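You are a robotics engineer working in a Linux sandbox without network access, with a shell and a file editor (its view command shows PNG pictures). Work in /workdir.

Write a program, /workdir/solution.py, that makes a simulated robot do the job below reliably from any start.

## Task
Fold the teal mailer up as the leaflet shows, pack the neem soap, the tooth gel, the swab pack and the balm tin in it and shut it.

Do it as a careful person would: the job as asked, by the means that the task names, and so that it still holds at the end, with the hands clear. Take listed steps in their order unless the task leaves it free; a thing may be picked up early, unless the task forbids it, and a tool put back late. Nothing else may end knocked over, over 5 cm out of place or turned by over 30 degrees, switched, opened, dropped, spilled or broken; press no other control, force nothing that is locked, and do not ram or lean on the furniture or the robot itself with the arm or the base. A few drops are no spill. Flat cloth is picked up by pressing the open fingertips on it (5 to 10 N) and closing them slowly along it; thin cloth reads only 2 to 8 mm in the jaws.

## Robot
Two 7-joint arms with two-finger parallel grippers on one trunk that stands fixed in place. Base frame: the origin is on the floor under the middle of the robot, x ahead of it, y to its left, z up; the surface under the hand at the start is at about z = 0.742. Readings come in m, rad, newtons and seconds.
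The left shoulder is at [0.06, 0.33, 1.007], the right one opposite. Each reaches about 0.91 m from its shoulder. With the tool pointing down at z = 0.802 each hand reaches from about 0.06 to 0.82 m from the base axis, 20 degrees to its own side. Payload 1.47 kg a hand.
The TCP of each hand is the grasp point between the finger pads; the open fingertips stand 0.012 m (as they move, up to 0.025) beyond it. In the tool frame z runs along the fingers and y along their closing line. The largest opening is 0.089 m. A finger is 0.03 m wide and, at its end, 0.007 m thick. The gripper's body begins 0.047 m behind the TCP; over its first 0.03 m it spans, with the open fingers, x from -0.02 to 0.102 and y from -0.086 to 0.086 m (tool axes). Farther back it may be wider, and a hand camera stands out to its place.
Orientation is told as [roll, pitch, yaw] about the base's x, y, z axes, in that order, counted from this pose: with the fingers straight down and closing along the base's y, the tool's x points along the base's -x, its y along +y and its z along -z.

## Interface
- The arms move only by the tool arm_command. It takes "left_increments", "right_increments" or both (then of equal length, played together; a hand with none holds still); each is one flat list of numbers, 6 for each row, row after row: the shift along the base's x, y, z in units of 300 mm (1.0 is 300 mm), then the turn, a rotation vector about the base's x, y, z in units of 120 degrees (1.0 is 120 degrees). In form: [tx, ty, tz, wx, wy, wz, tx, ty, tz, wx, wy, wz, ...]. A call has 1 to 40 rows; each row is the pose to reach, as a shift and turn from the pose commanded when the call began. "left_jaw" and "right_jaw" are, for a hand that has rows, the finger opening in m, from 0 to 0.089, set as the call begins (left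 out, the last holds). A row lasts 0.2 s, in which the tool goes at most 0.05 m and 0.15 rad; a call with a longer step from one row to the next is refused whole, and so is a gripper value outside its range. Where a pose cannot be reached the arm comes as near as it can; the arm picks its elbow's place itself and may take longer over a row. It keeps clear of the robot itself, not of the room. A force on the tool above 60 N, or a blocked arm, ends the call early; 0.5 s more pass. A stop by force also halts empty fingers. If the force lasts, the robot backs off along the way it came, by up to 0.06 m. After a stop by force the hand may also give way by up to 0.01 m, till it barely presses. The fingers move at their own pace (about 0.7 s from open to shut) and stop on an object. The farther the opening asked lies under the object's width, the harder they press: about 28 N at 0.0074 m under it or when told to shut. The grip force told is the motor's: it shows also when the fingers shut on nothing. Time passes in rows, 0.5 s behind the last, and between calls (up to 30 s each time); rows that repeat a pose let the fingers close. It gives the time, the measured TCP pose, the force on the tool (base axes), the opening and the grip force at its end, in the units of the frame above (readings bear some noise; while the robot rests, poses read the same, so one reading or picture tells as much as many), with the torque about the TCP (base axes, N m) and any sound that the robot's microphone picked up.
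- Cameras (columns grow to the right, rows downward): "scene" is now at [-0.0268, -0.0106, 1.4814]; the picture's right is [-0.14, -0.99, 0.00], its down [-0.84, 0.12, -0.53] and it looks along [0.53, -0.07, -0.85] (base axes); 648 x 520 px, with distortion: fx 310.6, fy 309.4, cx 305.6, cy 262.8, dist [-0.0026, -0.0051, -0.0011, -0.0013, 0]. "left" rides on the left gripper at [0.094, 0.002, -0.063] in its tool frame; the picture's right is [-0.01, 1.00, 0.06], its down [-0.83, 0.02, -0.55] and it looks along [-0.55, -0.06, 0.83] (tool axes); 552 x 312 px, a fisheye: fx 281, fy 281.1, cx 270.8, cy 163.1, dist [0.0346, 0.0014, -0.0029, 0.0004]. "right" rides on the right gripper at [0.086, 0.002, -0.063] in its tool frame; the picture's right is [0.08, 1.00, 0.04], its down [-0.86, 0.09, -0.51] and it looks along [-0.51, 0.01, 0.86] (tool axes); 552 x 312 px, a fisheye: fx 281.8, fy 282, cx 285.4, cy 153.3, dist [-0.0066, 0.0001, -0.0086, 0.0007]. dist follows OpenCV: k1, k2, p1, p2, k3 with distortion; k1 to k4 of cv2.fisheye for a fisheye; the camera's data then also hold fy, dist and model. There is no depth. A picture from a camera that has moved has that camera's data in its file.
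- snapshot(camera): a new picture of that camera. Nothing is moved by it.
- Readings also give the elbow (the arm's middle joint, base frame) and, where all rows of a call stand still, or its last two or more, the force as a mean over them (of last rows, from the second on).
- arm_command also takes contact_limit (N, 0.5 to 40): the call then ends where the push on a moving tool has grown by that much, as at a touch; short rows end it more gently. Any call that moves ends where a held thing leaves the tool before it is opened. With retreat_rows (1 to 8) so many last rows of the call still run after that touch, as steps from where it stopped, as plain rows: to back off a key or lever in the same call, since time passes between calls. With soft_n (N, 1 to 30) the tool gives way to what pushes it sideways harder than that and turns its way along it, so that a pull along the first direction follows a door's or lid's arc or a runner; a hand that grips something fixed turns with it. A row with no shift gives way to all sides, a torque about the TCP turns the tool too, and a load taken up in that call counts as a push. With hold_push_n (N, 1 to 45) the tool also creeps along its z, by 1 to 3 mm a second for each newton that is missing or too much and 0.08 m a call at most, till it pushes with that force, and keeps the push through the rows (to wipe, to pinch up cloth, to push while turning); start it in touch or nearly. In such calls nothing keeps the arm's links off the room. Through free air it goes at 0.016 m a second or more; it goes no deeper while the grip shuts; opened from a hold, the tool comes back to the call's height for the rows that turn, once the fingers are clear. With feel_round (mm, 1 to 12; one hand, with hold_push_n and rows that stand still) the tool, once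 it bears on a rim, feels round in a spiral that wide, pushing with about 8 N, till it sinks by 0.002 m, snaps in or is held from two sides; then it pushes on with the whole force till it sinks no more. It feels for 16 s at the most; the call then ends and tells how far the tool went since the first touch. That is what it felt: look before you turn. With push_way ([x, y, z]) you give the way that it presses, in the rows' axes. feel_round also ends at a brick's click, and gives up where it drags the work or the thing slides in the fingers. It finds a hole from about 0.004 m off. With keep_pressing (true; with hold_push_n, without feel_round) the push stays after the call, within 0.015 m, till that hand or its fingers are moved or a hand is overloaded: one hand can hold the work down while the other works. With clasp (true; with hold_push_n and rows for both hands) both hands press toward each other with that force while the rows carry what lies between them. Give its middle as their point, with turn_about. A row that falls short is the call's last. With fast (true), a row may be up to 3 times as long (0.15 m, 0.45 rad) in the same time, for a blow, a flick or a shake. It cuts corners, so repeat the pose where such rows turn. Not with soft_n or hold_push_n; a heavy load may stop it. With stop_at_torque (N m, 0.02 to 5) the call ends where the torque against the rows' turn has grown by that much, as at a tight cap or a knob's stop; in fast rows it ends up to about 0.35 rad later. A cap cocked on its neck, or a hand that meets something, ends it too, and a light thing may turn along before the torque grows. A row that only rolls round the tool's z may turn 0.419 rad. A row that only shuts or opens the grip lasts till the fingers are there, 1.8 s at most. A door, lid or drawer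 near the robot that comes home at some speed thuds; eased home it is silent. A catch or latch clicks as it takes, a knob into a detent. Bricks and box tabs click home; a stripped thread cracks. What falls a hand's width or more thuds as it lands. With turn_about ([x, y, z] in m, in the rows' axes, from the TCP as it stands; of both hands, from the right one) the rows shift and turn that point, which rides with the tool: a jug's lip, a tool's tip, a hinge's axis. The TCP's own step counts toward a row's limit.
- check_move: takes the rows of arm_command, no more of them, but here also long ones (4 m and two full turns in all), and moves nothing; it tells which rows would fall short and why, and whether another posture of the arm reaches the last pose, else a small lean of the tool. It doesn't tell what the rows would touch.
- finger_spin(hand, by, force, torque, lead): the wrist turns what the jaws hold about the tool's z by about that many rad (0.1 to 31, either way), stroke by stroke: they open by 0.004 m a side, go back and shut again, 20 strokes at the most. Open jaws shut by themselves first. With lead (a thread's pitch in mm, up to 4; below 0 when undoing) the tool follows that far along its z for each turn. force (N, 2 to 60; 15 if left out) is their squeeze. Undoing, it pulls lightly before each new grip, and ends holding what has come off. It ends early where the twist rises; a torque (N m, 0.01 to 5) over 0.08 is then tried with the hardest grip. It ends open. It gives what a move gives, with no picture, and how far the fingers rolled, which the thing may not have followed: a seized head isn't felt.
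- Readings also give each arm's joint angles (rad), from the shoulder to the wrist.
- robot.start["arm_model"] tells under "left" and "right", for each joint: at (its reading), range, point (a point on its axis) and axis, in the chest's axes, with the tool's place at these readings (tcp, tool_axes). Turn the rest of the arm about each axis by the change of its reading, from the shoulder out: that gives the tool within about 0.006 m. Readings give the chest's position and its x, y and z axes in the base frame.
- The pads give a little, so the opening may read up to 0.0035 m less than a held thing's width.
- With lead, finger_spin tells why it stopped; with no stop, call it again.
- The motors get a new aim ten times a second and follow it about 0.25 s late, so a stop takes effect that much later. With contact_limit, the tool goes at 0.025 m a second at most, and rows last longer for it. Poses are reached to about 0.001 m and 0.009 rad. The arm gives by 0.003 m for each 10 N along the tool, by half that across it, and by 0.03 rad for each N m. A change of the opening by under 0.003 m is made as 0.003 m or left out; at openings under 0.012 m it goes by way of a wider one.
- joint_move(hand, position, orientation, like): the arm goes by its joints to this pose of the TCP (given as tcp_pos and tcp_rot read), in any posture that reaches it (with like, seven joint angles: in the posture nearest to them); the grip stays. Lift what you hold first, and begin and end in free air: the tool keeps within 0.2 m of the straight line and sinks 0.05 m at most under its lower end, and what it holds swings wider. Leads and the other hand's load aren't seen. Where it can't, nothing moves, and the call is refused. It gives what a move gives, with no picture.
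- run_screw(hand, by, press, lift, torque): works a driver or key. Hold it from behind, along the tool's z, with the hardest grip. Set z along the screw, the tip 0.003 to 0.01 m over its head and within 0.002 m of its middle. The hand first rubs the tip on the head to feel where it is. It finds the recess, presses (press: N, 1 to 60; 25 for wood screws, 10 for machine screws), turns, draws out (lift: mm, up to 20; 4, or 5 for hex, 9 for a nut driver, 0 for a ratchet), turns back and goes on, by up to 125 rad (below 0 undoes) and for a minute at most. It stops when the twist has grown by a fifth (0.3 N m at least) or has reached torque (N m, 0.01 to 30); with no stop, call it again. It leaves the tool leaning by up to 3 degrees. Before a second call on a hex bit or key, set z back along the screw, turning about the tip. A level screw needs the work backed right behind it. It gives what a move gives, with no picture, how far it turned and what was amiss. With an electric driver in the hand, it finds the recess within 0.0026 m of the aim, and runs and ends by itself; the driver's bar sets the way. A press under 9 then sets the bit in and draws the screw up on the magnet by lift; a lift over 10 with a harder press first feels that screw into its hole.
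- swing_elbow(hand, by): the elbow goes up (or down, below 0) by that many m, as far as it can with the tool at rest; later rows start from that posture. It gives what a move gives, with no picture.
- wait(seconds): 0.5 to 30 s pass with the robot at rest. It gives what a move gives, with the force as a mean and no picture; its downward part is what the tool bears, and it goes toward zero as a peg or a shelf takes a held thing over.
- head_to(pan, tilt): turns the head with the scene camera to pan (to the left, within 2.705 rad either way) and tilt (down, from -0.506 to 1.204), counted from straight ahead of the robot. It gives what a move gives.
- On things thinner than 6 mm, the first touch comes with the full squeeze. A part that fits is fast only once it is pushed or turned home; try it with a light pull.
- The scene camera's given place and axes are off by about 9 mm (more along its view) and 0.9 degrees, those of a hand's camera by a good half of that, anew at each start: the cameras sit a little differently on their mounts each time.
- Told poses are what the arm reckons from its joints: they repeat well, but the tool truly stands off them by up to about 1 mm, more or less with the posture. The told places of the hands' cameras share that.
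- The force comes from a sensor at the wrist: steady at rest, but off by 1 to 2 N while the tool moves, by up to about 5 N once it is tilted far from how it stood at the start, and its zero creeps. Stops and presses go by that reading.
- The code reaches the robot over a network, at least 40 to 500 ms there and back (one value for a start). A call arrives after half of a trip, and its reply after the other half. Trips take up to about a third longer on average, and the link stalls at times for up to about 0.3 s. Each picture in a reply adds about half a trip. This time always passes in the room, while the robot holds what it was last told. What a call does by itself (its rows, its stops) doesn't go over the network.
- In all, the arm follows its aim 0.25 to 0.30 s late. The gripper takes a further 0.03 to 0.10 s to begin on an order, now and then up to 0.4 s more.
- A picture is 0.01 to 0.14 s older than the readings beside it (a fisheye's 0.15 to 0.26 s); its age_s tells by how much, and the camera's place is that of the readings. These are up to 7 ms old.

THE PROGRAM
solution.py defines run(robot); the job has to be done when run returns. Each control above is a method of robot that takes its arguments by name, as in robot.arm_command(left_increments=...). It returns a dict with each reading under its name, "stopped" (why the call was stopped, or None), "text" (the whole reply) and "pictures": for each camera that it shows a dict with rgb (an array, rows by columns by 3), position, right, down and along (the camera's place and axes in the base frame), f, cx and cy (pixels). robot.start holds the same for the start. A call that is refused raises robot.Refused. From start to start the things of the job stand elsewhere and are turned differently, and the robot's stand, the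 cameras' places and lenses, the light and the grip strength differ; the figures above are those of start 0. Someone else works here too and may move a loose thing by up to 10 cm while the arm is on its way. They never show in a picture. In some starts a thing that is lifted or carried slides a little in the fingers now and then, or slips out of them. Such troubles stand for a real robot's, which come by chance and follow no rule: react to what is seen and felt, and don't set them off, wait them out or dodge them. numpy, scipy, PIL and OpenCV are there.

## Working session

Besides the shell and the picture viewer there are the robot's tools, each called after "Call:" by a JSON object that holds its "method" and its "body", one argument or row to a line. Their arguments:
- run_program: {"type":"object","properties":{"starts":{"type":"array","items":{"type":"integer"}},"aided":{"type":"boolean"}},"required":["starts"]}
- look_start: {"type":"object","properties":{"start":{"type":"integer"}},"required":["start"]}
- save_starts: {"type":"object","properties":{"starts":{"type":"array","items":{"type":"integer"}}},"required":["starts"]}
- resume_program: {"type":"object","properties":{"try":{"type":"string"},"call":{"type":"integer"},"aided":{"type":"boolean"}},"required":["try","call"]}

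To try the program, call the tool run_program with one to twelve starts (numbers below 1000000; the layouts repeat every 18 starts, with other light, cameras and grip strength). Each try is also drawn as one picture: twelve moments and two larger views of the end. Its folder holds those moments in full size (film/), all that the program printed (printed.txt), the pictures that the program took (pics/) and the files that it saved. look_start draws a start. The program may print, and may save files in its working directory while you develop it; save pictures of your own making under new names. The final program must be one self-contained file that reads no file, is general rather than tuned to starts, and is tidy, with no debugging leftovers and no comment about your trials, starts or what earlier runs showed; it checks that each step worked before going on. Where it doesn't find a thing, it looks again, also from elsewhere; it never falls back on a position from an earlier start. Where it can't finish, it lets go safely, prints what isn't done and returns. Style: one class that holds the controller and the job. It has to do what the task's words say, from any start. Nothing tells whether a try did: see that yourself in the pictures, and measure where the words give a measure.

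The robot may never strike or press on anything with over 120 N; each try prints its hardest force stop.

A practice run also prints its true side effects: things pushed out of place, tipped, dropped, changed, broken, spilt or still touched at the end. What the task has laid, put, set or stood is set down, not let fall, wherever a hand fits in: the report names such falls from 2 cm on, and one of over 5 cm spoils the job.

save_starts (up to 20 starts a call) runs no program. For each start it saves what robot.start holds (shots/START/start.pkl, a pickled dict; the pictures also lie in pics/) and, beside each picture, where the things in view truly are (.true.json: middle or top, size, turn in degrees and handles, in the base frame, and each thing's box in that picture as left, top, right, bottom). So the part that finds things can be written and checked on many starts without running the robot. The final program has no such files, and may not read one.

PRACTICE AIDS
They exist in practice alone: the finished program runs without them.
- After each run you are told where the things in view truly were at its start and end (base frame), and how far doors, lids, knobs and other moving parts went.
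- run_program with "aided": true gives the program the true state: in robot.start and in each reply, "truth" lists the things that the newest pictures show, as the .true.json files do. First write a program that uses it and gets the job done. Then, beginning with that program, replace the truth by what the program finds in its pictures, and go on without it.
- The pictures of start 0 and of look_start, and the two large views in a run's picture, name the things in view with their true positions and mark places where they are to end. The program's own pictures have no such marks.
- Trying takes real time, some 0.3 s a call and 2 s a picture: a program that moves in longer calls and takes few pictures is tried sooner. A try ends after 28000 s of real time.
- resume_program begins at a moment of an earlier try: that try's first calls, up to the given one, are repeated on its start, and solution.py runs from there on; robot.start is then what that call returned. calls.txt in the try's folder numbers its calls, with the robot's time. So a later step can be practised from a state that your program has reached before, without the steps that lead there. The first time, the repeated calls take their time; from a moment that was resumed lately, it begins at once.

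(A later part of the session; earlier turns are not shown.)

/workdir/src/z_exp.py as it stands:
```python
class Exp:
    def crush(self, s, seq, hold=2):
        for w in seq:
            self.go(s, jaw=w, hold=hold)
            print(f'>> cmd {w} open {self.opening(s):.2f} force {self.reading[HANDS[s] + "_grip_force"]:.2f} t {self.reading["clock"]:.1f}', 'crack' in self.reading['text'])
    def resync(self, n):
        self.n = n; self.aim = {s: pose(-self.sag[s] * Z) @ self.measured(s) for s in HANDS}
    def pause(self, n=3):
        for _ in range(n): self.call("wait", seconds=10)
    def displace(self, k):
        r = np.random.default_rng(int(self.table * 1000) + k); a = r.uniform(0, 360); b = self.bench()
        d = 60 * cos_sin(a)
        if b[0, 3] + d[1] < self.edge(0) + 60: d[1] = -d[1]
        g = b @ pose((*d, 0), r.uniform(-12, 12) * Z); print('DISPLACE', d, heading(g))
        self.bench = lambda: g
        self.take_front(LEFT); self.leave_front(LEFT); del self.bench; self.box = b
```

```bash
cd /workdir && cat lx ls_ mk.py && ls runs* | tail -20
```

```text
#!/bin/bash
# lx run from to [width]: log lines between two call numbers (G=1 keeps goods)
awk -v a=$2 -v b=$3 '/^[0-9]+ /{n=$1} n>=a&&n<=b' runs/$1/log.txt | sed -E 's/ M\[-?[0-2],-?[0-2],[0123]\]y-?[01]t0//; s/:[0-9]+ / /; s/ arm_c//; s/\.[0-9]([],])/\1/g; s/F\[-?[01],-?[01],-?[01]\]//g; s/g0//g; s, [0-9]+(/[0-9]+){2\,},,; s/stopped in row [0-9]+ \([a-z]+ hand\): the/STOP/' | if [ -z "$G" ]; then sed -E 's/ (toot|balm|neem|swab)\[[^ ]*//g'; else cat; fi | cut -c1-${4:-170}
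#!/bin/bash
# ls_ N : summary of the newest N runs
for d in $(ls -d runs/* | sort | tail -${1:-1}); do echo "== $d $(tail -1 $d/log.txt)"; grep -E "LETGO|FAILED|Error|Stopped|while letting|The mailer|crack|thud" $d/log.txt | sed -E "s/, '(go|move|call|reach|swing):[0-9]+'//g; s/'//g" | cut -c1-150 | uniq -c; done
#!/usr/bin/env python3
"""mk.py final | mk.py 'stmt; stmt' [run call]"""
import sys,glob,py_compile
src=''.join(open(f).read() for f in sorted(glob.glob('/workdir/src/[a-y]_*.py')))
if sys.argv[1]!='final':
    src+=open('/workdir/src/z_exp.py').read()+open('/workdir/src/z_dev.py').read()
    blob=None
    if len(sys.argv)>2: blob=open(glob.glob(f'/workdir/runs/{sys.argv[2]}*/state{sys.argv[3]}.pkl')[0],'rb').read()
    src+=f'STATE = {blob!r}\ndef script(j):\n'
    for st in sys.argv[1].split(';'):
        st=st.strip(); src+=f'    j.{st}; j.mark({st!r})\n'
open('/workdir/solution.py','w').write(src); py_compile.compile('/workdir/solution.py',doraise=True)
069_start9
070_start108
070_start109
070_start110
070_start113
070_start114
070_start115
070_start116
070_start119
070_start122
070_start123
070_start21
070_start22
071_start108
074_start12
074_start208
074_start219
074_start230
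074_start233
074_start47
```

```bash
cd /workdir && cat src/a_head.py src/b_motion.py src/e_goods.py
```

```text
"""Fold a flat roll-end mailer, pack four toiletries in it and shut it.

Lengths are in mm, angles in degrees, poses are 4x4 matrices in the base frame.
The mailer's frame lies on the table under the middle of its floor, with u to
the right, v toward the lid and z up.  A hand, or a side of the mailer, is named
by its sign: +1 is right, -1 is left.

A crease keeps only about 0.6 of the angle at which it was held, so each panel
that has to stand by itself is bent far past upright and held there a while.
"""
from functools import partial

import cv2
import numpy as np
from scipy.spatial.transform import Rotation

RIGHT, LEFT = 1, -1
HANDS = {RIGHT: "right", LEFT: "left"}
U, V, Z = np.eye(3)

# The mailer: board thickness, creases round the floor, height of the walls.
BOARD, SIDE, END, WALL = 3.0, 98.2, 52.4, 49.0
RIM = WALL + BOARD / 2
LID = 102.0
SIDE_MIDDLE, INSIDE_U, INSIDE_V = 94.75, 89.8, 50.9
HUB = 37 * V  # the middle of the smallest circle round the flat blank
DWELL = 25    # rows for which a bent crease is held
TRIES = 5     # for each step of the job

# Its panels: parent, direction in which each lies from its crease, outline when flat.
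EAR = [(94.8, 55.5), (141, 56), (144, 60), (144, 84), (120, 98.5), (94.8, 100)]
WING = [(87, 104.5), (95, 105.5), (105, 111), (117, 124), (128.5, 147), (128.5, 183), (87, 197.5)]
FLAP = [(83, 203.2), (83, 225), (79, 238), (71, 245), (60, 247)]
PANELS = {
    "floor": (None, V, [(SIDE, -END), (SIDE, END), (-SIDE, END), (-SIDE, -END)]),
    "front": ("floor", -V, [(94.8, -END), (94.8, -100.8), (-94.8, -100.8), (-94.8, -END)]),
    "back": ("floor", V, [(94.8, END), (94.8, 101.3), (-94.8, 101.3), (-94.8, END)]),
    "lid": ("back", V, [(87, 101.3), (87, 203.2), (-87, 203.2), (-87, 101.3)]),
    "flap": ("lid", V, FLAP + [(-u, v) for u, v in FLAP[::-1]]),
    **{(name, s): (parent, s * U, [(s * u, v) for u, v in outline])
       for s in HANDS for name, parent, outline in (
           ("front ear", "front", [(u, -v) for u, v in EAR]),
           ("back ear", "back", EAR),
           ("wing", "lid", WING),
           ("outer", "floor", [(SIDE, -54), (147.2, -54), (147.2, 54), (SIDE, 54)]),
           ("top", ("outer", s), [(147.2, -50), (154.1, -50), (154.1, 50), (147.2, 50)]),
           ("inner", ("top", s), [(154.1, -50), (203, -46.5), (203, 46.5), (154.1, 50)]))},
}

# Colours: least and greatest hue, least saturation.  Sizes are nominal and get measured.
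TEAL, BEIGE = (145, 200, 0.28), (-20, 125, 0.03)
TABLE_TINT = np.float32([0.375, 0.343, 0.282])
SOAP, GEL, SWABS, TIN = "neem soap", "tooth gel", "swab pack", "balm tin"
COLOURS = {SOAP: (75, 138, 0.24), GEL: (-25, 23, 0.4), SWABS: (201, 250, 0.2), TIN: (28, 60, 0.5)}
SIZES = {SOAP: (68, 42, 20), GEL: (93, 27, 20), SWABS: (76, 36, 18), TIN: (48, 48, 18)}
# How each is gripped for packing: yaw (of the right hand), lean and shift away from the lid, and depth.
GRIPS = {SWABS: (0, 17, 7, 10), SOAP: (0, 15, 12, 8), TIN: (0, 0, 0, 11), GEL: (-90, 0, 0, 11)}

# A finger: half its width, its thickness at the tip and 10 mm farther up.
FINGER_HALF, FINGER_TIP, FINGER_SHANK = 15.0, 7.0, 13.3
OPEN, JAW_STEP = 88.5, 3.1  # the widest opening of the jaws and the least change of it
SHOULDERS = {s: np.array([60, -330 * s, 1007]) for s in HANDS}

# The map of the table: x and y of each cell.
CELL = 3
GRID = np.moveaxis(np.mgrid[100:1050:CELL, -700:700:CELL, 0:1], 0, -1)[:, :, 0].astype(float)


def pose(position=(0, 0, 0), turn=(0, 0, 0)):
    """The pose with this position and this rotation vector."""
    matrix = np.eye(4)
    matrix[:3, :3] = cv2.Rodrigues(np.radians(np.array(turn, float)))[0]
    matrix[:3, 3] = position
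    return matrix


def about(point, turn):
    """The motion that turns by a rotation vector about a point."""
    return pose(point, turn) @ pose(-np.array(point, float))


def apply(matrix, points):
    return np.asarray(points, float) @ matrix[:3, :3].T + matrix[:3, 3]


def between(start, end):
    """The shift and the rotation vector from one pose to another."""
    turn = Rotation.from_matrix(end[:3, :3] @ start[:3, :3].T)
    return end[:3, 3] - start[:3, 3], np.degrees(turn.as_rotvec())


def heading(matrix):
    """How far a frame is turned from the one whose v points straight ahead."""
    return np.degrees(np.arctan2(matrix[1, 1], matrix[0, 1]))


def cos_sin(angle):
    return np.array([np.cos(np.radians(angle)), np.sin(np.radians(angle))])


def unit(vectors):
    return vectors / (np.linalg.norm(vectors, axis=-1, keepdims=True) + 1e-12)


def tip_length(opening):
    """How far the fingertips stand beyond the TCP."""
    return np.sqrt(55.0 ** 2 - (opening / 2 - 9.0) ** 2) - 29.9


DOWN = pose(turn=180 * V)


def tool(u, v, z, yaw=0, lean=(0, 0), opening=0, spot=(0, 0, 0)):
    """The TCP pose that puts a spot of the fingers (tool axes, from between the tips) at u, v, z.

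    At yaw 0 the jaws close along u and the camera is toward -v; lean tips the wrist toward +u, +v.
    """
    return (pose((u, v, z), (-lean[1], lean[0], 0)) @ pose(turn=(90 + yaw) * Z) @ DOWN
            @ pose(-np.array(spot, float) - tip_length(opening) * Z))


class MailerJob:
    """Drives the robot through the job.  A step that goes wrong raises RuntimeError."""

    def __init__(self, robot):
        self.robot = robot
        self.reading = robot.start
        self.arms = robot.start["arm_model"]
        self.aim = {s: self.measured(s) for s in HANDS}      # where each hand is told to be
        self.sag = {s: 0.0 for s in HANDS}                   # error of each hand's told height
        self.mounts = {name: np.zeros(6) for name in ("scene", "left", "right")}  # camera errors
        self.table = 742.0                                   # height of the table top
        self.edge = None                                     # its near edge, x as a polynomial of y
        self.box = None                                      # pose of the mailer
        self.angles = {name: 0.0 for name in PANELS}         # its creases
        self.sizes = {name: np.array(size, float) for name, size in SIZES.items()}
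        self.overbend = 155                                  # how far the back wall is pressed over
        self.pinch = 21.0                                    # how closely the wings are pinched to the lid
        self.clicks = 0                                      # how many have been heard
        self.carrying = None                                 # the hand that holds a good

    # ------------------------------------------------------------------ motion

    def measured(self, s):
        matrix = pose(1000 * np.array(self.reading[HANDS[s] + "_tcp_pos"]))
        matrix[:3, :3] = Rotation.from_euler("xyz", self.reading[HANDS[s] + "_tcp_rot"]).as_matrix()
        return matrix @ DOWN

    def opening(self, s):
        return 1000 * self.reading[HANDS[s] + "_gripper_width"]

    def fingertips(self, s):
        return apply(self.measured(s), tip_length(self.opening(s)) * Z) - self.sag[s] * Z

    def at(self, *place, **how):
        """A tool pose given in the mailer's frame."""
        return self.box @ tool(*place, **how)

    def shifted(self, matrix, u=0, v=0, z=0):
        return pose(self.box[:3, :3] @ (u, v, z)) @ matrix

    def call(self, control, **arguments):
        """Run one control of the robot and return why it stopped early, if it did."""
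        try:
            self.reading = getattr(self.robot, control)(**arguments)
        except self.robot.Refused as refusal:
            raise RuntimeError(f"a move was refused: {refusal}") from refusal
        self.clicks += self.reading["text"].count("click")
        short = [s for s in HANDS if HANDS[s] + " hand out of reach" in self.reading["text"]]
        for s in HANDS if self.reading["stopped"] else short:
            self.aim[s] = pose(-self.sag[s] * Z) @ self.measured(s)
        if short:
            raise RuntimeError(f"the {HANDS[short[0]]} hand fell short of its aim")
        return self.reading["stopped"]

    def move(self, paths, jaws=None, step=40, hold=0, touch=None):
        """Take hands along equally long lists of poses, at most step mm a row.

        hold adds rows at rest.  With touch (N) the move ends at a contact and returns True.
        """
        rows, last = [], dict(self.aim)
        for goals in zip(*paths.values()):
            legs = {s: between(last[s], goal) for s, goal in zip(paths, goals)}
            count = int(max(max(np.linalg.norm(shift) / step, np.linalg.norm(turn) / 7.5)
                            for shift, turn in legs.values()) - 1e-6) + 1
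            rows += [{s: pose(shift * part) @ about(last[s][:3, 3], turn * part) @ last[s]
                      for s, (shift, turn) in legs.items()} for part in np.arange(1, count + 1) / count]
            last = rows[-1]
        rows += [last] * hold
        options = {HANDS[s] + "_jaw": float(np.clip(width, 0, OPEN)) / 1000 for s, width in (jaws or {}).items()}
        if touch:
            options["contact_limit"] = touch
        while rows:
            batch, before = rows[:40], dict(self.aim)
            for s in batch[0]:
                legs = [between(self.aim[s], row[s]) for row in batch]
                options[HANDS[s] + "_increments"] = np.ravel([(shift / 300, turn / 120) for shift, turn in legs]).tolist()
            stopped = self.call("arm_command", **options)
            if not stopped:
                self.aim.update(batch[-1])
                rows = rows[40:]
            elif "left the tool" in stopped and not self.carrying:
                # Card that springs off the fingers reads as a lost load: go on from that row.
                rows = [{**before, **row} for row in rows[min(int(stopped.split()[3]), len(batch)) - 1:]]
            elif touch and "left the tool" not in stopped:
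                return True
            else:
                raise RuntimeError(stopped)
        return False

    def go(self, s, *path, jaw=None, **how):
        """move() for one hand; without a path it stays where it is."""
        return self.move({s: path or [self.aim[s]]}, None if jaw is None else {s: jaw}, **how)

    def reach(self, s, *path):
        """Go slowly where nothing should be in the way."""
        if self.go(s, *path, step=5, touch=6):
            raise RuntimeError(f"the {HANDS[s]} hand met something on its way")

    def posture(self, s, goal):
        """Joint angles that reach the goal with the elbow straight up, and how far they miss it."""
        arm = {key: np.array(value) for key, value in self.arms[HANDS[s]].items()}
        chest = np.array(self.reading["chest position"])
        points, axes = 1000 * (arm["point"] + chest), unit(arm["axis"])
        home = pose(1000 * (arm["tcp"] + chest), np.degrees(Rotation.from_matrix(arm["tool_axes"].T).as_rotvec()))
        wrist = apply(goal, -250 * Z) - points[1]
        found = []
        for roll in (-2, 0, 2):
            joints = np.array([s * np.arctan2(wrist[1], wrist[0]), 0, 0, 2.1, 0, 1, roll])
            for _ in range(30):
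                chain, lines = np.eye(4), []
                for point, axis, angle in zip(points, axes, np.degrees(joints - arm["at"])):
                    lines.append((apply(chain, point), chain[:3, :3] @ axis))
                    chain = chain @ about(point, axis * angle)
                reached = chain @ home
                shift, turn = between(reached, goal)
                slopes = np.array([[*np.cross(axis, reached[:3, 3] - point) / 1000, *axis] for point, axis in lines]).T
                slopes[:, 2] = 0
                change = slopes.T @ np.linalg.solve(slopes @ slopes.T + 1e-4 * np.eye(6), [*shift / 1000, *np.radians(turn)])
                joints = np.clip(joints + change / max(1, abs(change).max() / 0.3), *arm["range"].T)
                if abs(change).max() < 1e-3:
                    break
            found.append((joints, np.linalg.norm(shift) + np.linalg.norm(turn)))
        return min(found, key=lambda entry: round(entry[1]) + abs(entry[0][4]) / 10)

    def swing(self, s, goal):
        """Go through free air by the joints, which also unwinds the wrist."""
        shift, turn = between(self.aim[s], goal)
        if np.linalg.norm(shift) + np.linalg.norm(turn) < 1:
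            return
        angles = Rotation.from_matrix((goal @ DOWN)[:3, :3]).as_euler("xyz")
        stopped = self.call("joint_move", hand=HANDS[s], position=((goal[:3, 3] + self.sag[s] * Z) / 1000).tolist(),
                            orientation=angles.tolist(), like=self.posture(s, goal)[0].tolist())
        if stopped:
            raise RuntimeError(stopped)
        self.aim[s] = goal

    def stand_back(self, *hands):
        """Take hands up and out of the head camera's view of the table."""
        for s in hands or HANDS:
            self.swing(s, pose((340, -400 * s, self.table + 260), -60 * s * Z) @ DOWN)

    def lookout(self, s):
        """The pose beside the half-folded mailer in which a hand waits, with its camera on the mailer."""
        return self.at(230 * s, 0, 120, yaw=-90 * s, lean=(70 * s, 0))

    def beside(self, s, matrix):
        """The pose with the fingertips of lookout(), turned like the given one."""
        return pose(apply(self.lookout(s) - matrix, tip_length(0) * Z)) @ matrix

    def come_in(self, s, *path, **how):
        self.swing(s, self.beside(s, path[0]))
        self.go(s, *path, **how)

    def withdraw(self, s, *path):
        self.go(s, *path, self.beside(s, (self.aim[s], *path)[-1]))
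    # ------------------------------------------------------------------ handling goods

    def find_goods(self, names):
        """Rough poses of goods on the table, by the head camera and, for those it misses, the hand cameras."""
        self.stand_back()
        goods = self.spot_goods(self.snap("scene"), names)
        for s, x in ((RIGHT, 420), (LEFT, 420), (RIGHT, 560), (LEFT, 560)):
            if len(goods) < len(names):
                self.swing(s, pose((x, -300 * s, self.table + 280), -25 * s * Z) @ DOWN)
                self.go(s, jaw=OPEN, hold=2)
                goods = {**self.spot_goods(self.snap(HANDS[s]), names), **goods}
                self.stand_back(s)
        for name in names:
            if name not in goods:
                raise RuntimeError(f"the {name} was not found")
        return goods

    @staticmethod
    def viewpoint(good, yaw, lean, aside=0):
        return good @ pose(turn=yaw * Z) @ tool(aside, -1.5 * lean, 95, lean=(0, -lean), opening=OPEN)

    def reachable(self, s, good, yaw, lean):
        """Whether a hand can both look at a good and grip it in this way."""
        goals = self.viewpoint(good, yaw, lean), good @ pose(turn=yaw * Z) @ tool(0, -lean, 8, lean=(0, -lean))
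        return all(miss < 1 and 0.35 < joints[3] < 2.8 and abs(joints[6]) < 2.9
                   for joints, miss in (self.posture(s, goal) for goal in goals))

    def in_mailer(self, good):
        return self.is_tray() and np.all(abs((np.linalg.inv(self.box) @ good)[:2, 3]) < (SIDE, END))

    def room_for_fingers(self, name, goods, yaw):
        """The gap from the open fingers, at this yaw round a good, to the other goods and the mailer's walls."""
        def beyond(place, half):
            return (abs(apply(np.linalg.inv(place) @ goods[name] @ pose(turn=yaw * Z), fingers)[:, :2]) - half).max(axis=1)

        out = np.abs(cos_sin(yaw) if name != TIN else U[:2]) @ self.sizes[name][:2] / 2
        fingers = [(side * (out + u), v * FINGER_HALF, 0) for side in (1, -1) for u in np.linspace(4, 7 + FINGER_SHANK, 4) for v in (-1, 0, 1)]
        walls = abs(beyond(self.box, (SIDE_MIDDLE, END))).min() - BOARD / 2 if self.is_tray() else np.inf
        return min(15, walls, *(beyond(place, self.sizes[other][:2] / 2).min() for other, place in goods.items() if other != name))

    def look_at(self, s, name, good, yaw, lean):
        """A good's exact pose and size by a hand camera, from another side if it has moved or glares."""
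        fits = []
        for aside, enough in zip((0, 70, -70, 0, 70, -70), np.linspace(0.75, 0.45, 6)):
            view = self.viewpoint(good, yaw, lean, aside)
            if self.posture(s, view)[1] > 1:
                continue
            if self.in_mailer(good):  # straight there, and leaning away from the lid
                self.go(s, about(good[:3, 3], 15 * self.box[:3, 0]) @ view)
            else:
                self.swing(s, view)
            self.go(s, jaw=OPEN, hold=2)
            shot = self.snap(HANDS[s])
            seen = self.spot_goods(shot, [name], good[2, 3] - self.table).get(name)
            if seen is None:
                continue
            turn = 0 if name == TIN else (heading(seen) - heading(good) + 90) % 180 - 90
            seen = pose(seen[:3, 3] - good[:3, 3]) @ good @ pose(turn=turn * Z)
            fit = self.fit_good(shot, name, seen, (6, 6, 0, 0, 0, 10, 5))
            moved = np.linalg.norm(between(good, fit[0])[0]) > 15
            fits = [fit] if moved else [*fits, fit]
            good, size, share = max(fits, key=lambda each: each[2])
            if share > enough and not moved:
                return good, size
        raise RuntimeError(f"the {name} could not be made out")

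    def pick(self, s, name, good, grip):
        """Take a good and lift it a little; returns its pose in the hand.

        grip is (yaw, lean toward the camera, shift toward the camera, depth of the fingertips).
        """
        yaw, lean, offset, depth = grip
        good, size = self.look_at(s, name, good, yaw, lean)
        width = size[0] if name == TIN or yaw % 180 == 0 else size[1]
        grasp = good @ pose(turn=yaw * Z) @ tool(0, -offset, size[2] - depth, lean=(0, -lean), opening=width)
        self.go(s, pose(25 * Z) @ grasp, jaw=width + 14)
        self.reach(s, grasp)
        self.sizes[name] = size * (Z + (U + V) * self.squeeze(s, name, width) / width)
        self.carrying = s
        self.go(s, pose((62 if self.in_mailer(good) else 30) * Z) @ grasp, step=12, hold=1)
        return np.linalg.inv(grasp) @ good

    def grip_force(self, s):
        return self.reading[HANDS[s] + "_grip_force"]

    def squeeze(self, s, name, width):
        """Close the jaws until they hold a good, and return its width.

        Their least step could crush a light carton, so they back off and close a little farther each time.
        """
        soft = name in (SWABS, GEL)
        jaw = min(1.03 * width + 2, OPEN - JAW_STEP)
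        while jaw > width - (7 if soft else 10):
            self.go(s, jaw=jaw, hold=3)
            if self.opening(s) > jaw + 2 and self.grip_force(s) < 1:
                self.go(s, hold=3)
            if self.grip_force(s) > (1.3 if soft else 8):
                return self.opening(s) + 0.5
            if soft:
                closer = 0.8 if self.grip_force(s) < 0.6 else 0.5
                self.go(s, jaw=jaw + JAW_STEP, hold=1)
            jaw -= closer if soft else JAW_STEP
        raise RuntimeError(f"the jaws did not take the {name}")

    def release(self, s, by):
        if self.carrying == s:
            self.carrying = None
        self.go(s, jaw=self.opening(s) + by, hold=2)

    def parking_space(self, name, goods):
        """For each cell of GRID, how much room a good lying there leaves to the work and to the other goods."""
        x, y = GRID[..., 0], GRID[..., 1]
        ahead = x - self.bench()[0, 3]
        taken = (abs(y) < 270) | ((y < 0) & (y > -350) & (ahead > 150))
        for box in self.route()[::3]:
            taken |= cv2.dilate(self.footprint(box), np.ones((11, 11))) > 0
        radius = {key: np.linalg.norm(size[:2]) / 2 for key, size in self.sizes.items()}
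        room = CELL * cv2.distanceTransform((~taken).astype(np.uint8), cv2.DIST_L2, 5)
        for other, place in goods.items():
            if other != name:
                room = np.minimum(room, np.hypot(x - place[0, 3], y - place[1, 3]) - radius[other] - 20)
        stretch = np.hypot(x - SHOULDERS[LEFT][0], abs(y) - SHOULDERS[LEFT][1])
        return np.min([room - radius[name], stretch - 350, 610 - stretch], axis=0)

    def park(self, name, goods):
        """Put a good aside on the nearest bare spot that is out of the way."""
        good = goods[name]
        s = LEFT if good[1, 3] > 0 else RIGHT
        view = cv2.GaussianBlur(self.from_above(self.snap("scene"), 0), (0, 0), 1)
        rough = cv2.morphologyEx(view, cv2.MORPH_GRADIENT, np.ones((3, 3))).max(axis=2) > 0.12 * view.max(axis=2)
        way = np.linalg.norm(GRID[..., :2] - good[:2, 3], axis=2)
        bare = CELL * cv2.distanceTransform((~rough | (way < 70)).astype(np.uint8), cv2.DIST_L2, 5) > 60
        inward = GRID[..., 0] - self.edge(GRID[..., 1])
        free = bare & (self.parking_space(name, goods) > 12) & (abs(inward - 200) < 135) & (abs(GRID[..., 1] + 400 * s) < 115)
        if not free.any():
            raise RuntimeError(f"there is no room to put the {name} aside")
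        shift = (GRID[free][way[free].argmin()] - good[:3, 3]) * (1, 1, 0)
        yaws = {TIN: range(0, 360, 30), SOAP: (90, 270, 0, 180)}.get(name, (90, 270))
        yaws = sorted(yaws, key=lambda yaw: abs((heading(good) + yaw + 90 * s + 180) % 360 - 180) / 90
                      - self.room_for_fingers(name, goods, yaw))
        grips = ((yaw, lean, 0, 12 - abs(lean) / 8) for lean in (0, 25, -25) for yaw in yaws
                 if self.reachable(s, good, yaw, lean) and self.reachable(s, pose(shift) @ good, yaw, lean))
        grip = next(grips, None)
        if grip is None:
            raise RuntimeError(f"the {name} is out of reach")
        held = self.pick(s, name, good, grip)
        shift += (good[:3, 3] - (self.aim[s] @ held)[:3, 3]) * (1, 1, 0)
        self.go(s, pose(shift) @ self.aim[s], step=25)
        self.go(s, pose(-30 * Z) @ self.aim[s], step=6)
        self.release(s, 12)
        self.go(s, pose(90 * Z) @ self.aim[s])

    def make_room(self, names):
        """Put aside each good that lies in the way of the work or is hard to get at."""
        for _ in range(3 * len(names)):
            goods = self.find_goods(names)
            cells = {name: tuple(np.round((place[:2, 3] - GRID[0, 0, :2]) / CELL).astype(int)) for name, place in goods.items()}
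            awkward = [name for name in names if self.parking_space(name, goods)[cells[name]] < 0]
            if not awkward:
                return goods
            self.park(min(awkward, key=lambda name: self.parking_space(name, {})[cells[name]]), goods)
        raise RuntimeError("the goods could not be put aside")
```

```bash
cd /workdir && G=1 ./lx 074_start12 55 100 230; echo; G=1 ./lx 074_start233 470 500 230
```

```text
55 park L[128,-180,7]w28g2 
56 release L[129,-180,8]w40 
57 park L[129,-179,98]w40 
58 find_goods joint L[306,84,236]w40 
61 look_at joint R[-259,95,95]w88 
62 look_at R[-259,95,95]w88 
  good 63 swab pack err [-0.5 -0.2  0] 0.8 t0 size err [-1.1 -0.9  1. ] share 0.99
64 pick R[-259,96,32]w47 
65 pick R[-259,96,7]w47 
66 squeeze R[-259,96,6]w36 
67 squeeze R[-259,96,6]w39 
68 squeeze R[-259,96,6]w35 
69 squeeze R[-259,96,6]w38 
70 squeeze R[-259,96,6]w34 
71 squeeze R[-259,96,6]w38 
72 squeeze R[-259,96,6]w34 
73 squeeze R[-259,96,6]w37 
74 squeeze R[-259,96,6]w34g1 
75 squeeze R[-259,96,6]w36 
76 squeeze R[-259,96,6]w32  heard: crack STOP held thing left the tool;
77 squeeze L[306,83,236]w40 R[-259,96,6]w32 
78 squeeze R[-259,96,6]w36 
79 squeeze R[-259,96,6]w32 
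80 squeeze R[-259,96,6]w34 
81 squeeze R[-259,96,6]w30 
82 squeeze R[-259,96,6]w34 
83 squeeze R[-259,96,6]w30g1 
84 squeeze R[-259,96,6]w33 
85 squeeze R[-259,96,6]w30 
86 squeeze R[-259,96,6]w33 
87 squeeze R[-258,96,5]w29  STOP held thing left the tool;
88 squeeze L[306,83,236]w40 R[-259,96,5]w29 
89 squeeze R[-259,96,5]w32 
90 squeeze R[-258,96,5]w28g1 
91 squeeze R[-259,96,5]w32 
92 squeeze R[-258,96,5]w27  STOP held thing left the tool;
93 squeeze L[306,83,236]w40 R[-258,96,5]w27 
94 squeeze R[-258,96,5]w30 
95 squeeze R[-258,96,5]w26 
96 squeeze R[-259,96,5]w30 
LETGO the jaws did not take the swab pack ['fold_front:938', 'slide_to_brink:883', 'make_room:831', 'park:816', 'pick:748', 'squeeze:773']
97 release R[-258,96,6]w44 
98 let_go R[-259,96,137]w44 
99 let_go joint R[-411,435,236]w44 
the jaws did not take the swab pack; trying again
  locate 100 [550.4 161] -153.9 98 err [0.4 1] 0.1 [0] 

472 look_at joint L[-335,135,82]w0g23 
473 look_at L[-335,135,95]w89 
  good 474 tooth gel err [-0.4  0.2  0] -0.1 t0 size err [-2.8 -1.2  1. ] share 1.00
475 pick L[-336,136,34]w40 
476 pick L[-336,136,9]w40 
477 squeeze L[-336,136,8]w29 
478 squeeze L[-336,136,9]w32 
479 squeeze L[-336,136,8]w28 
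480 squeeze L[-336,136,9]w31 
481 squeeze L[-336,136,8]w28 
482 squeeze L[-336,136,9]w31 
483 squeeze L[-336,136,9]w28g1 
484 squeeze L[-336,136,9]w31 
485 squeeze L[-336,136,9]w26  heard: crack STOP held thing left the tool; 
486 squeeze L[-337,136,9]w26 R[369,-120,234]w0g22 
487 squeeze L[-337,136,9]w29 
488 squeeze L[-337,136,9]w26 
489 squeeze L[-337,136,9]w29 
490 squeeze L[-337,136,9]w25 
491 squeeze L[-337,136,9]w28 
492 squeeze L[-337,136,9]w25 
493 squeeze L[-337,136,9]w28 
494 squeeze L[-337,136,9]w24  STOP held thing left the tool; 
495 squeeze L[-337,136,9]w24 R[368,-120,235]w0g23 
496 squeeze L[-337,136,9]w27 
497 squeeze L[-337,136,9]w23 
498 squeeze L[-337,136,9]w26 
499 squeeze L[-337,136,9]w22g2 
500 pick L[-337,136,39]w22g1 
```

```bash
cd /workdir && ls runs/074_start12 | head; awk '/^[0-9]+ /{n=$1} n>=64&&n<=84' runs/074_start12/log.txt | cut -c1-200; echo; awk '/^[0-9]+ /{n=$1} n>=476&&n<=490' runs/074_start233/log.txt | cut -c1-200; sed -n 72,79p runs/074_start12/calls.txt | cut -c1-400; cat src/z_dev.py
```

```text
calls.txt
film
film.png
log.txt
pics
printed.txt
s004_scene.pkl
s011_right.pkl
s014_right.pkl
s017_right.pkl
64 pick:746 arm_c R[-259.7,96.4,32.8]F[0,0,0]w47g0 
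65 pick:747 arm_c R[-259.3,96.7,7.4]F[0,0,0]w47g0 
66 squeeze:764 arm_c R[-259.3,96.7,6.2]F[0,0,0]w36g0 
67 squeeze:771 arm_c R[-259.3,96.7,6.5]F[0,0,0]w39g0 
68 squeeze:764 arm_c R[-259.3,96.7,6.1]F[0,0,0]w35g0 
69 squeeze:771 arm_c R[-259.3,96.7,6.4]F[0,0,0]w38g0 
70 squeeze:764 arm_c R[-259.3,96.7,6.0]F[0,0,0]w34g0 
71 squeeze:771 arm_c R[-259.3,96.7,6.4]F[0,0,0]w38g0 
72 squeeze:764 arm_c R[-259.3,96.7,6.0]F[0,0,0]w34g0 
73 squeeze:771 arm_c R[-259.3,96.7,6.3]F[0,0,0]w37g0 
74 squeeze:764 arm_c R[-259.3,96.7,6.1]F[0,0,0]w34g1 
75 squeeze:771 arm_c R[-259.3,96.7,6.3]F[0,0,-1]w36g0 
76 squeeze:764 arm_c R[-259.2,96.7,6.3]F[0,0,0]w32g0  heard: crack stopped in row 4 (right hand): the held thing left the tool;
77 squeeze:764 arm_c L[306.7,83.9,236.2]F[0,0,0]w40g0 R[-259.2,96.7,6.3]F[0,0,-1]w32g0 
78 squeeze:771 arm_c R[-259.2,96.7,6.6]F[0,0,-1]w36g0 
79 squeeze:764 arm_c R[-259.2,96.7,6.3]F[0,0,-1]w32g0 
80 squeeze:771 arm_c R[-259.2,96.7,6.5]F[0,0,-1]w34g0 
81 squeeze:764 arm_c R[-259.2,96.7,6.2]F[0,0,-1]w30g0 
82 squeeze:771 arm_c R[-259.2,96.7,6.4]F[0,0,-1]w34g0 
83 squeeze:764 arm_c R[-259.2,96.7,6.2]F[0,0,0]w30g1 
84 squeeze:771 arm_c R[-259.2,96.7,6.4]F[0,0,0]w33g0 

476 pick:747 arm_c L[-336.6,136.2,9.8]F[-1,-1,0]w40g0 
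477 squeeze:764 arm_c L[-336.6,136.2,8.9]F[-1,-1,0]w29g0 
478 squeeze:771 arm_c L[-336.6,136.2,9.1]F[-1,-1,0]w32g0 
479 squeeze:764 arm_c L[-336.6,136.2,8.9]F[-1,-1,0]w28g0 
480 squeeze:771 arm_c L[-336.6,136.2,9.1]F[-1,-1,0]w31g0 
481 squeeze:764 arm_c L[-336.6,136.2,8.9]F[-1,-1,0]w28g0 
482 squeeze:771 arm_c L[-336.6,136.2,9.1]F[-1,-1,0]w31g0 
483 squeeze:764 arm_c L[-336.6,136.2,9.0]F[0,-1,0]w28g1 
484 squeeze:771 arm_c L[-336.6,136.2,9.0]F[0,-1,0]w31g0 
485 squeeze:764 arm_c L[-336.4,136.7,9.2]F[0,-1,0]w26g0  heard: crack stopped in row 4 (left hand): the held thing left the tool; 
486 squeeze:764 arm_c L[-337.4,136.7,9.1]F[-1,-1,0]w26g0 R[369.7,-120.9,234.9]F[-1,0,0]w0g22 
487 squeeze:771 arm_c L[-337.4,136.7,9.2]F[-1,-1,0]w29g0 
488 squeeze:764 arm_c L[-337.4,136.7,9.1]F[-1,-1,0]w26g0 
489 squeeze:771 arm_c L[-337.4,136.7,9.2]F[-1,-1,0]w29g0 
490 squeeze:764 arm_c L[-337.4,136.7,9.1]F[-1,-1,0]w25g0 
72 127.6 s arm_command
73 128.9 s arm_command
74 130.7 s arm_command
75 132.0 s arm_command
76 134.1 s arm_command
77 135.3 s arm_command
78 136.6 s arm_command
79 138.3 s arm_command

# ---- dev
import pickle, builtins, traceback, os, sys
np.set_printoptions(precision=1, suppress=True, linewidth=200)
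_log = open('log.txt', 'w')
def print(*a): builtins.print(*a, file=_log, flush=True)
SH = {'front wall': 'FW', 'back wall': 'BW', 'lid': 'LID', 'tuck flap': 'TUCK', 'front ear': 'fe', 'back ear': 'be', 'outer wall': 'ow', 'wall top': 'wt', 'inner wall': 'iw', 'lid wing': 'wg'}
KEEP = ('sag', 'mounts', 'table', 'edge', 'box', 'angles', 'sizes', 'carrying', 'aim', 'packed', 'layout', 'overbend', 'pinch', 'clicks')
class Dev(Exp, MailerJob):
    n = 0; truth = None; verbose = True
    def __init__(self, robot):
        super().__init__(robot); self.truth = robot.start.get('truth')
    def call(self, control, **kw):
        self.n += 1
        try: return super().call(control, **kw)
        finally:
            L = self.reading; self.truth = L.get('truth')
            fr = [f for f in traceback.extract_stack()[:-1] if f.name not in ('move', 'go', 'swing', 'call', 'stand_back', 'reach', 'withdraw', 'come_in')][-1]
            o = f'{self.n} {fr.name}:{fr.lineno} {control[:5]}'
            for s in (LEFT, RIGHT):
                h = HANDS[s]; q = L[h + '_joint angles']
                if self.box is not None and (h + '_increments' in kw or kw.get('hand') == h or np.linalg.norm(np.array(L[h + '_wrist_force']) - self.__dict__.setdefault('f0', {}).get(s, 0)) > 3):
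                    F = self.box[:3, :3].T @ np.array(L.get(h + '_mean force', L[h + '_wrist_force'])); self.__dict__.setdefault('f0', {})[s] = np.array(L[h + '_wrist_force'])
                    o += f' {h[0].upper()}{np.round(apply(np.linalg.inv(self.box), self.fingertips(s)), 1).tolist()}F{np.round(F).astype(int).tolist()}w{self.opening(s):.0f}g{L[h + "_grip_force"]:.0f}'.replace(', ', ',')
                if (h + '_increments' in kw or kw.get('hand') == h) and (q[3] > 2.82 or q[3] < 0.4 or max(abs(q[i]) for i in (0, 2, 4, 6)) > 2.95): o += f' NEAR{h[0]}' + '|'.join(f'{a:.1f}' for a in q)
            ex = [l for l in L['text'].splitlines() if not l.startswith(('clock', 'left_', 'right_', 'chest', 'head', 'left joints', 'right joints', 'stops so far'))]
            print(o, self.ang(), *[e[:60] for e in ex])
    def fresh(self, n, x):
        o = self.__dict__.setdefault('oldp', {})
        if n in o and abs(np.array(x) - o[n]).max() < 0.0015: return False
        o[n] = x; return True
    def true_box(self):
        T = {t['name']: t for t in self.truth or []}; m = T.get('teal mailer')
        return m and pose((*(np.array(m['centre'][:2]) * 1000), self.table), m['yaw'] * Z)
    def ang(self):
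        o = []; m = ''
        if self.box is None: return ''
        for t in self.truth or []:
            n = t['name']
            if 'centre' in t and 'now' not in t:
                p = apply(np.linalg.inv(self.box), np.array(t['centre']) * 1000); y = t['yaw'] + 90 - heading(self.box)
                if n == 'teal mailer': m = f"M{np.round(p).astype(int).tolist()}y{(y + 180) % 360 - 180:.0f}t{t['tilt']} ".replace(', ', ',') * self.fresh(n, [*p / 1000, y / 1000, t['tilt'] / 1000]) + m
                else:
                    if self.true_box() is not None: self.tb = self.true_box()
                    tb = self.__dict__.get('tb', self.box); p = apply(np.linalg.inv(tb), np.array(t['centre']) * 1000); y = t['yaw'] + 90 - heading(tb)
                if n != 'teal mailer' and abs(p[0]) < 150 and abs(p[1]) < 120 and self.angles['back'] and self.fresh(n, [*p / 2000, y / 2000, t['tilt'] / 3000]): m += f"{n[:4]}{np.round(p).astype(int).tolist()}y{(y + 90) % 180 - 90:.0f}t{t['tilt']} ".replace(', ', ',')
            if 'now' in t:
                n = n[12:]; k = ''
                if n.startswith(('left', 'right')): k = n[0].upper(); n = n.split(' ', 1)[1]
                k += SH[n]; old = self.__dict__.setdefault('old', {})
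                if abs(t['now'] - old.get(k, 0)) > 1.5: o.append(f"{k}={t['now']:.0f}"); old[k] = t['now']
        return m + ' '.join(sorted(o))
    def snap(self, name):
        self.n += 1; real = self.robot; outer = self
        class Tap:
            def snapshot(_, camera):
                r = real.snapshot(camera=camera); outer.truth = r.get('truth')
                pickle.dump(dict(pic=r['pictures'][camera], name=camera, truth=outer.truth, state=outer.state()), open(f's{outer.n:03d}_{camera}.pkl', 'wb'))
                return r
        self.robot = Tap()
        try: return super().snap(name)
        finally: self.robot = real
    def state(self): return {k: getattr(self, k) for k in KEEP + ('n',) if hasattr(self, k)}
    def mark(self, tag):
        pickle.dump(self.state(), open(f'state{self.n}.pkl', 'wb')); print(f'## {tag} call {self.n} t={self.reading["clock"]:.0f}')
    def attempt(self, step, *a):
        try: return super().attempt(step, *a)
        finally: self.mark(step.__name__ + ''.join(f' {x}' for x in a))
    def let_go(self):
        print('LETGO', sys.exc_info()[1], [f'{f.name}:{f.lineno}' for f in traceback.extract_tb(sys.exc_info()[2])][1:])
        super().let_go()
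    first = 0; last = None
    def plan(self): return super().plan()[self.first:self.last]
    def part(self, first=0, last=None):
        self.first, self.last = first, last; self.run()
    def restore(self, blob):
        self.__dict__.update(pickle.loads(blob))
        if isinstance(self.pinch, dict): self.pinch = 21.0
    def fit_mailer(self, shots, box, creases):
        r = super().fit_mailer(shots, box, creases); self.__dict__.setdefault('shares', []).append(round(r[2], 2)); return r
    def fit_good(self, shot, name, good, spread):
        r = super().fit_good(shot, name, good, spread)
        for t in self.truth or []:
            if t['name'] == name: print(f'  good {self.n} {name} err', apply(r[0], r[1] * Z / 2) - np.array(t['centre']) * 1000, f"{(heading(r[0]) - t['yaw']) % 180 - 90:.1f} t{t['tilt']}", 'size err', r[1] - np.array(t['size']) * 1000, f'share {r[2]:.2f}')
        return r
    def locate(self, *a, **k):
        self.shares = []
        try: return super().locate(*a, **k)
        finally:
            tb = self.true_box()
            print(f'  locate {self.n}', self.box[:2, 3], f'{heading(self.box):.1f}', '/'.join(f'{x*100:.0f}' for x in self.shares), '' if tb is None else f'err {(self.box - tb)[:2, 3]} {heading(self.box) - heading(tb):.1f}', [round(self.angles[c]) for c in ('back', *(a[0] if a else ()))], self.ang())
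    def calibrate(self, shots):
        sh = super().calibrate(shots); tb = self.true_box()
        z = [t['foot_top_z'][0] for t in self.truth or [] if 'foot_top_z' in t]
        print('  calib', sh, f'table {self.table:.1f}', z[:1], f'sag {self.sag[1]:.1f}', '' if tb is None else f'err {(self.box - tb)[:2, 3]} {heading(self.box) - heading(tb):.1f}')
def run(robot):
    j = Dev(robot)
    if STATE: j.restore(STATE)
    try: script(j)
    except RuntimeError as e: print('FAILED', e, traceback.format_exc().splitlines()[-9:-1:2])
    except Exception: print(traceback.format_exc())
    j.mark('end')
```

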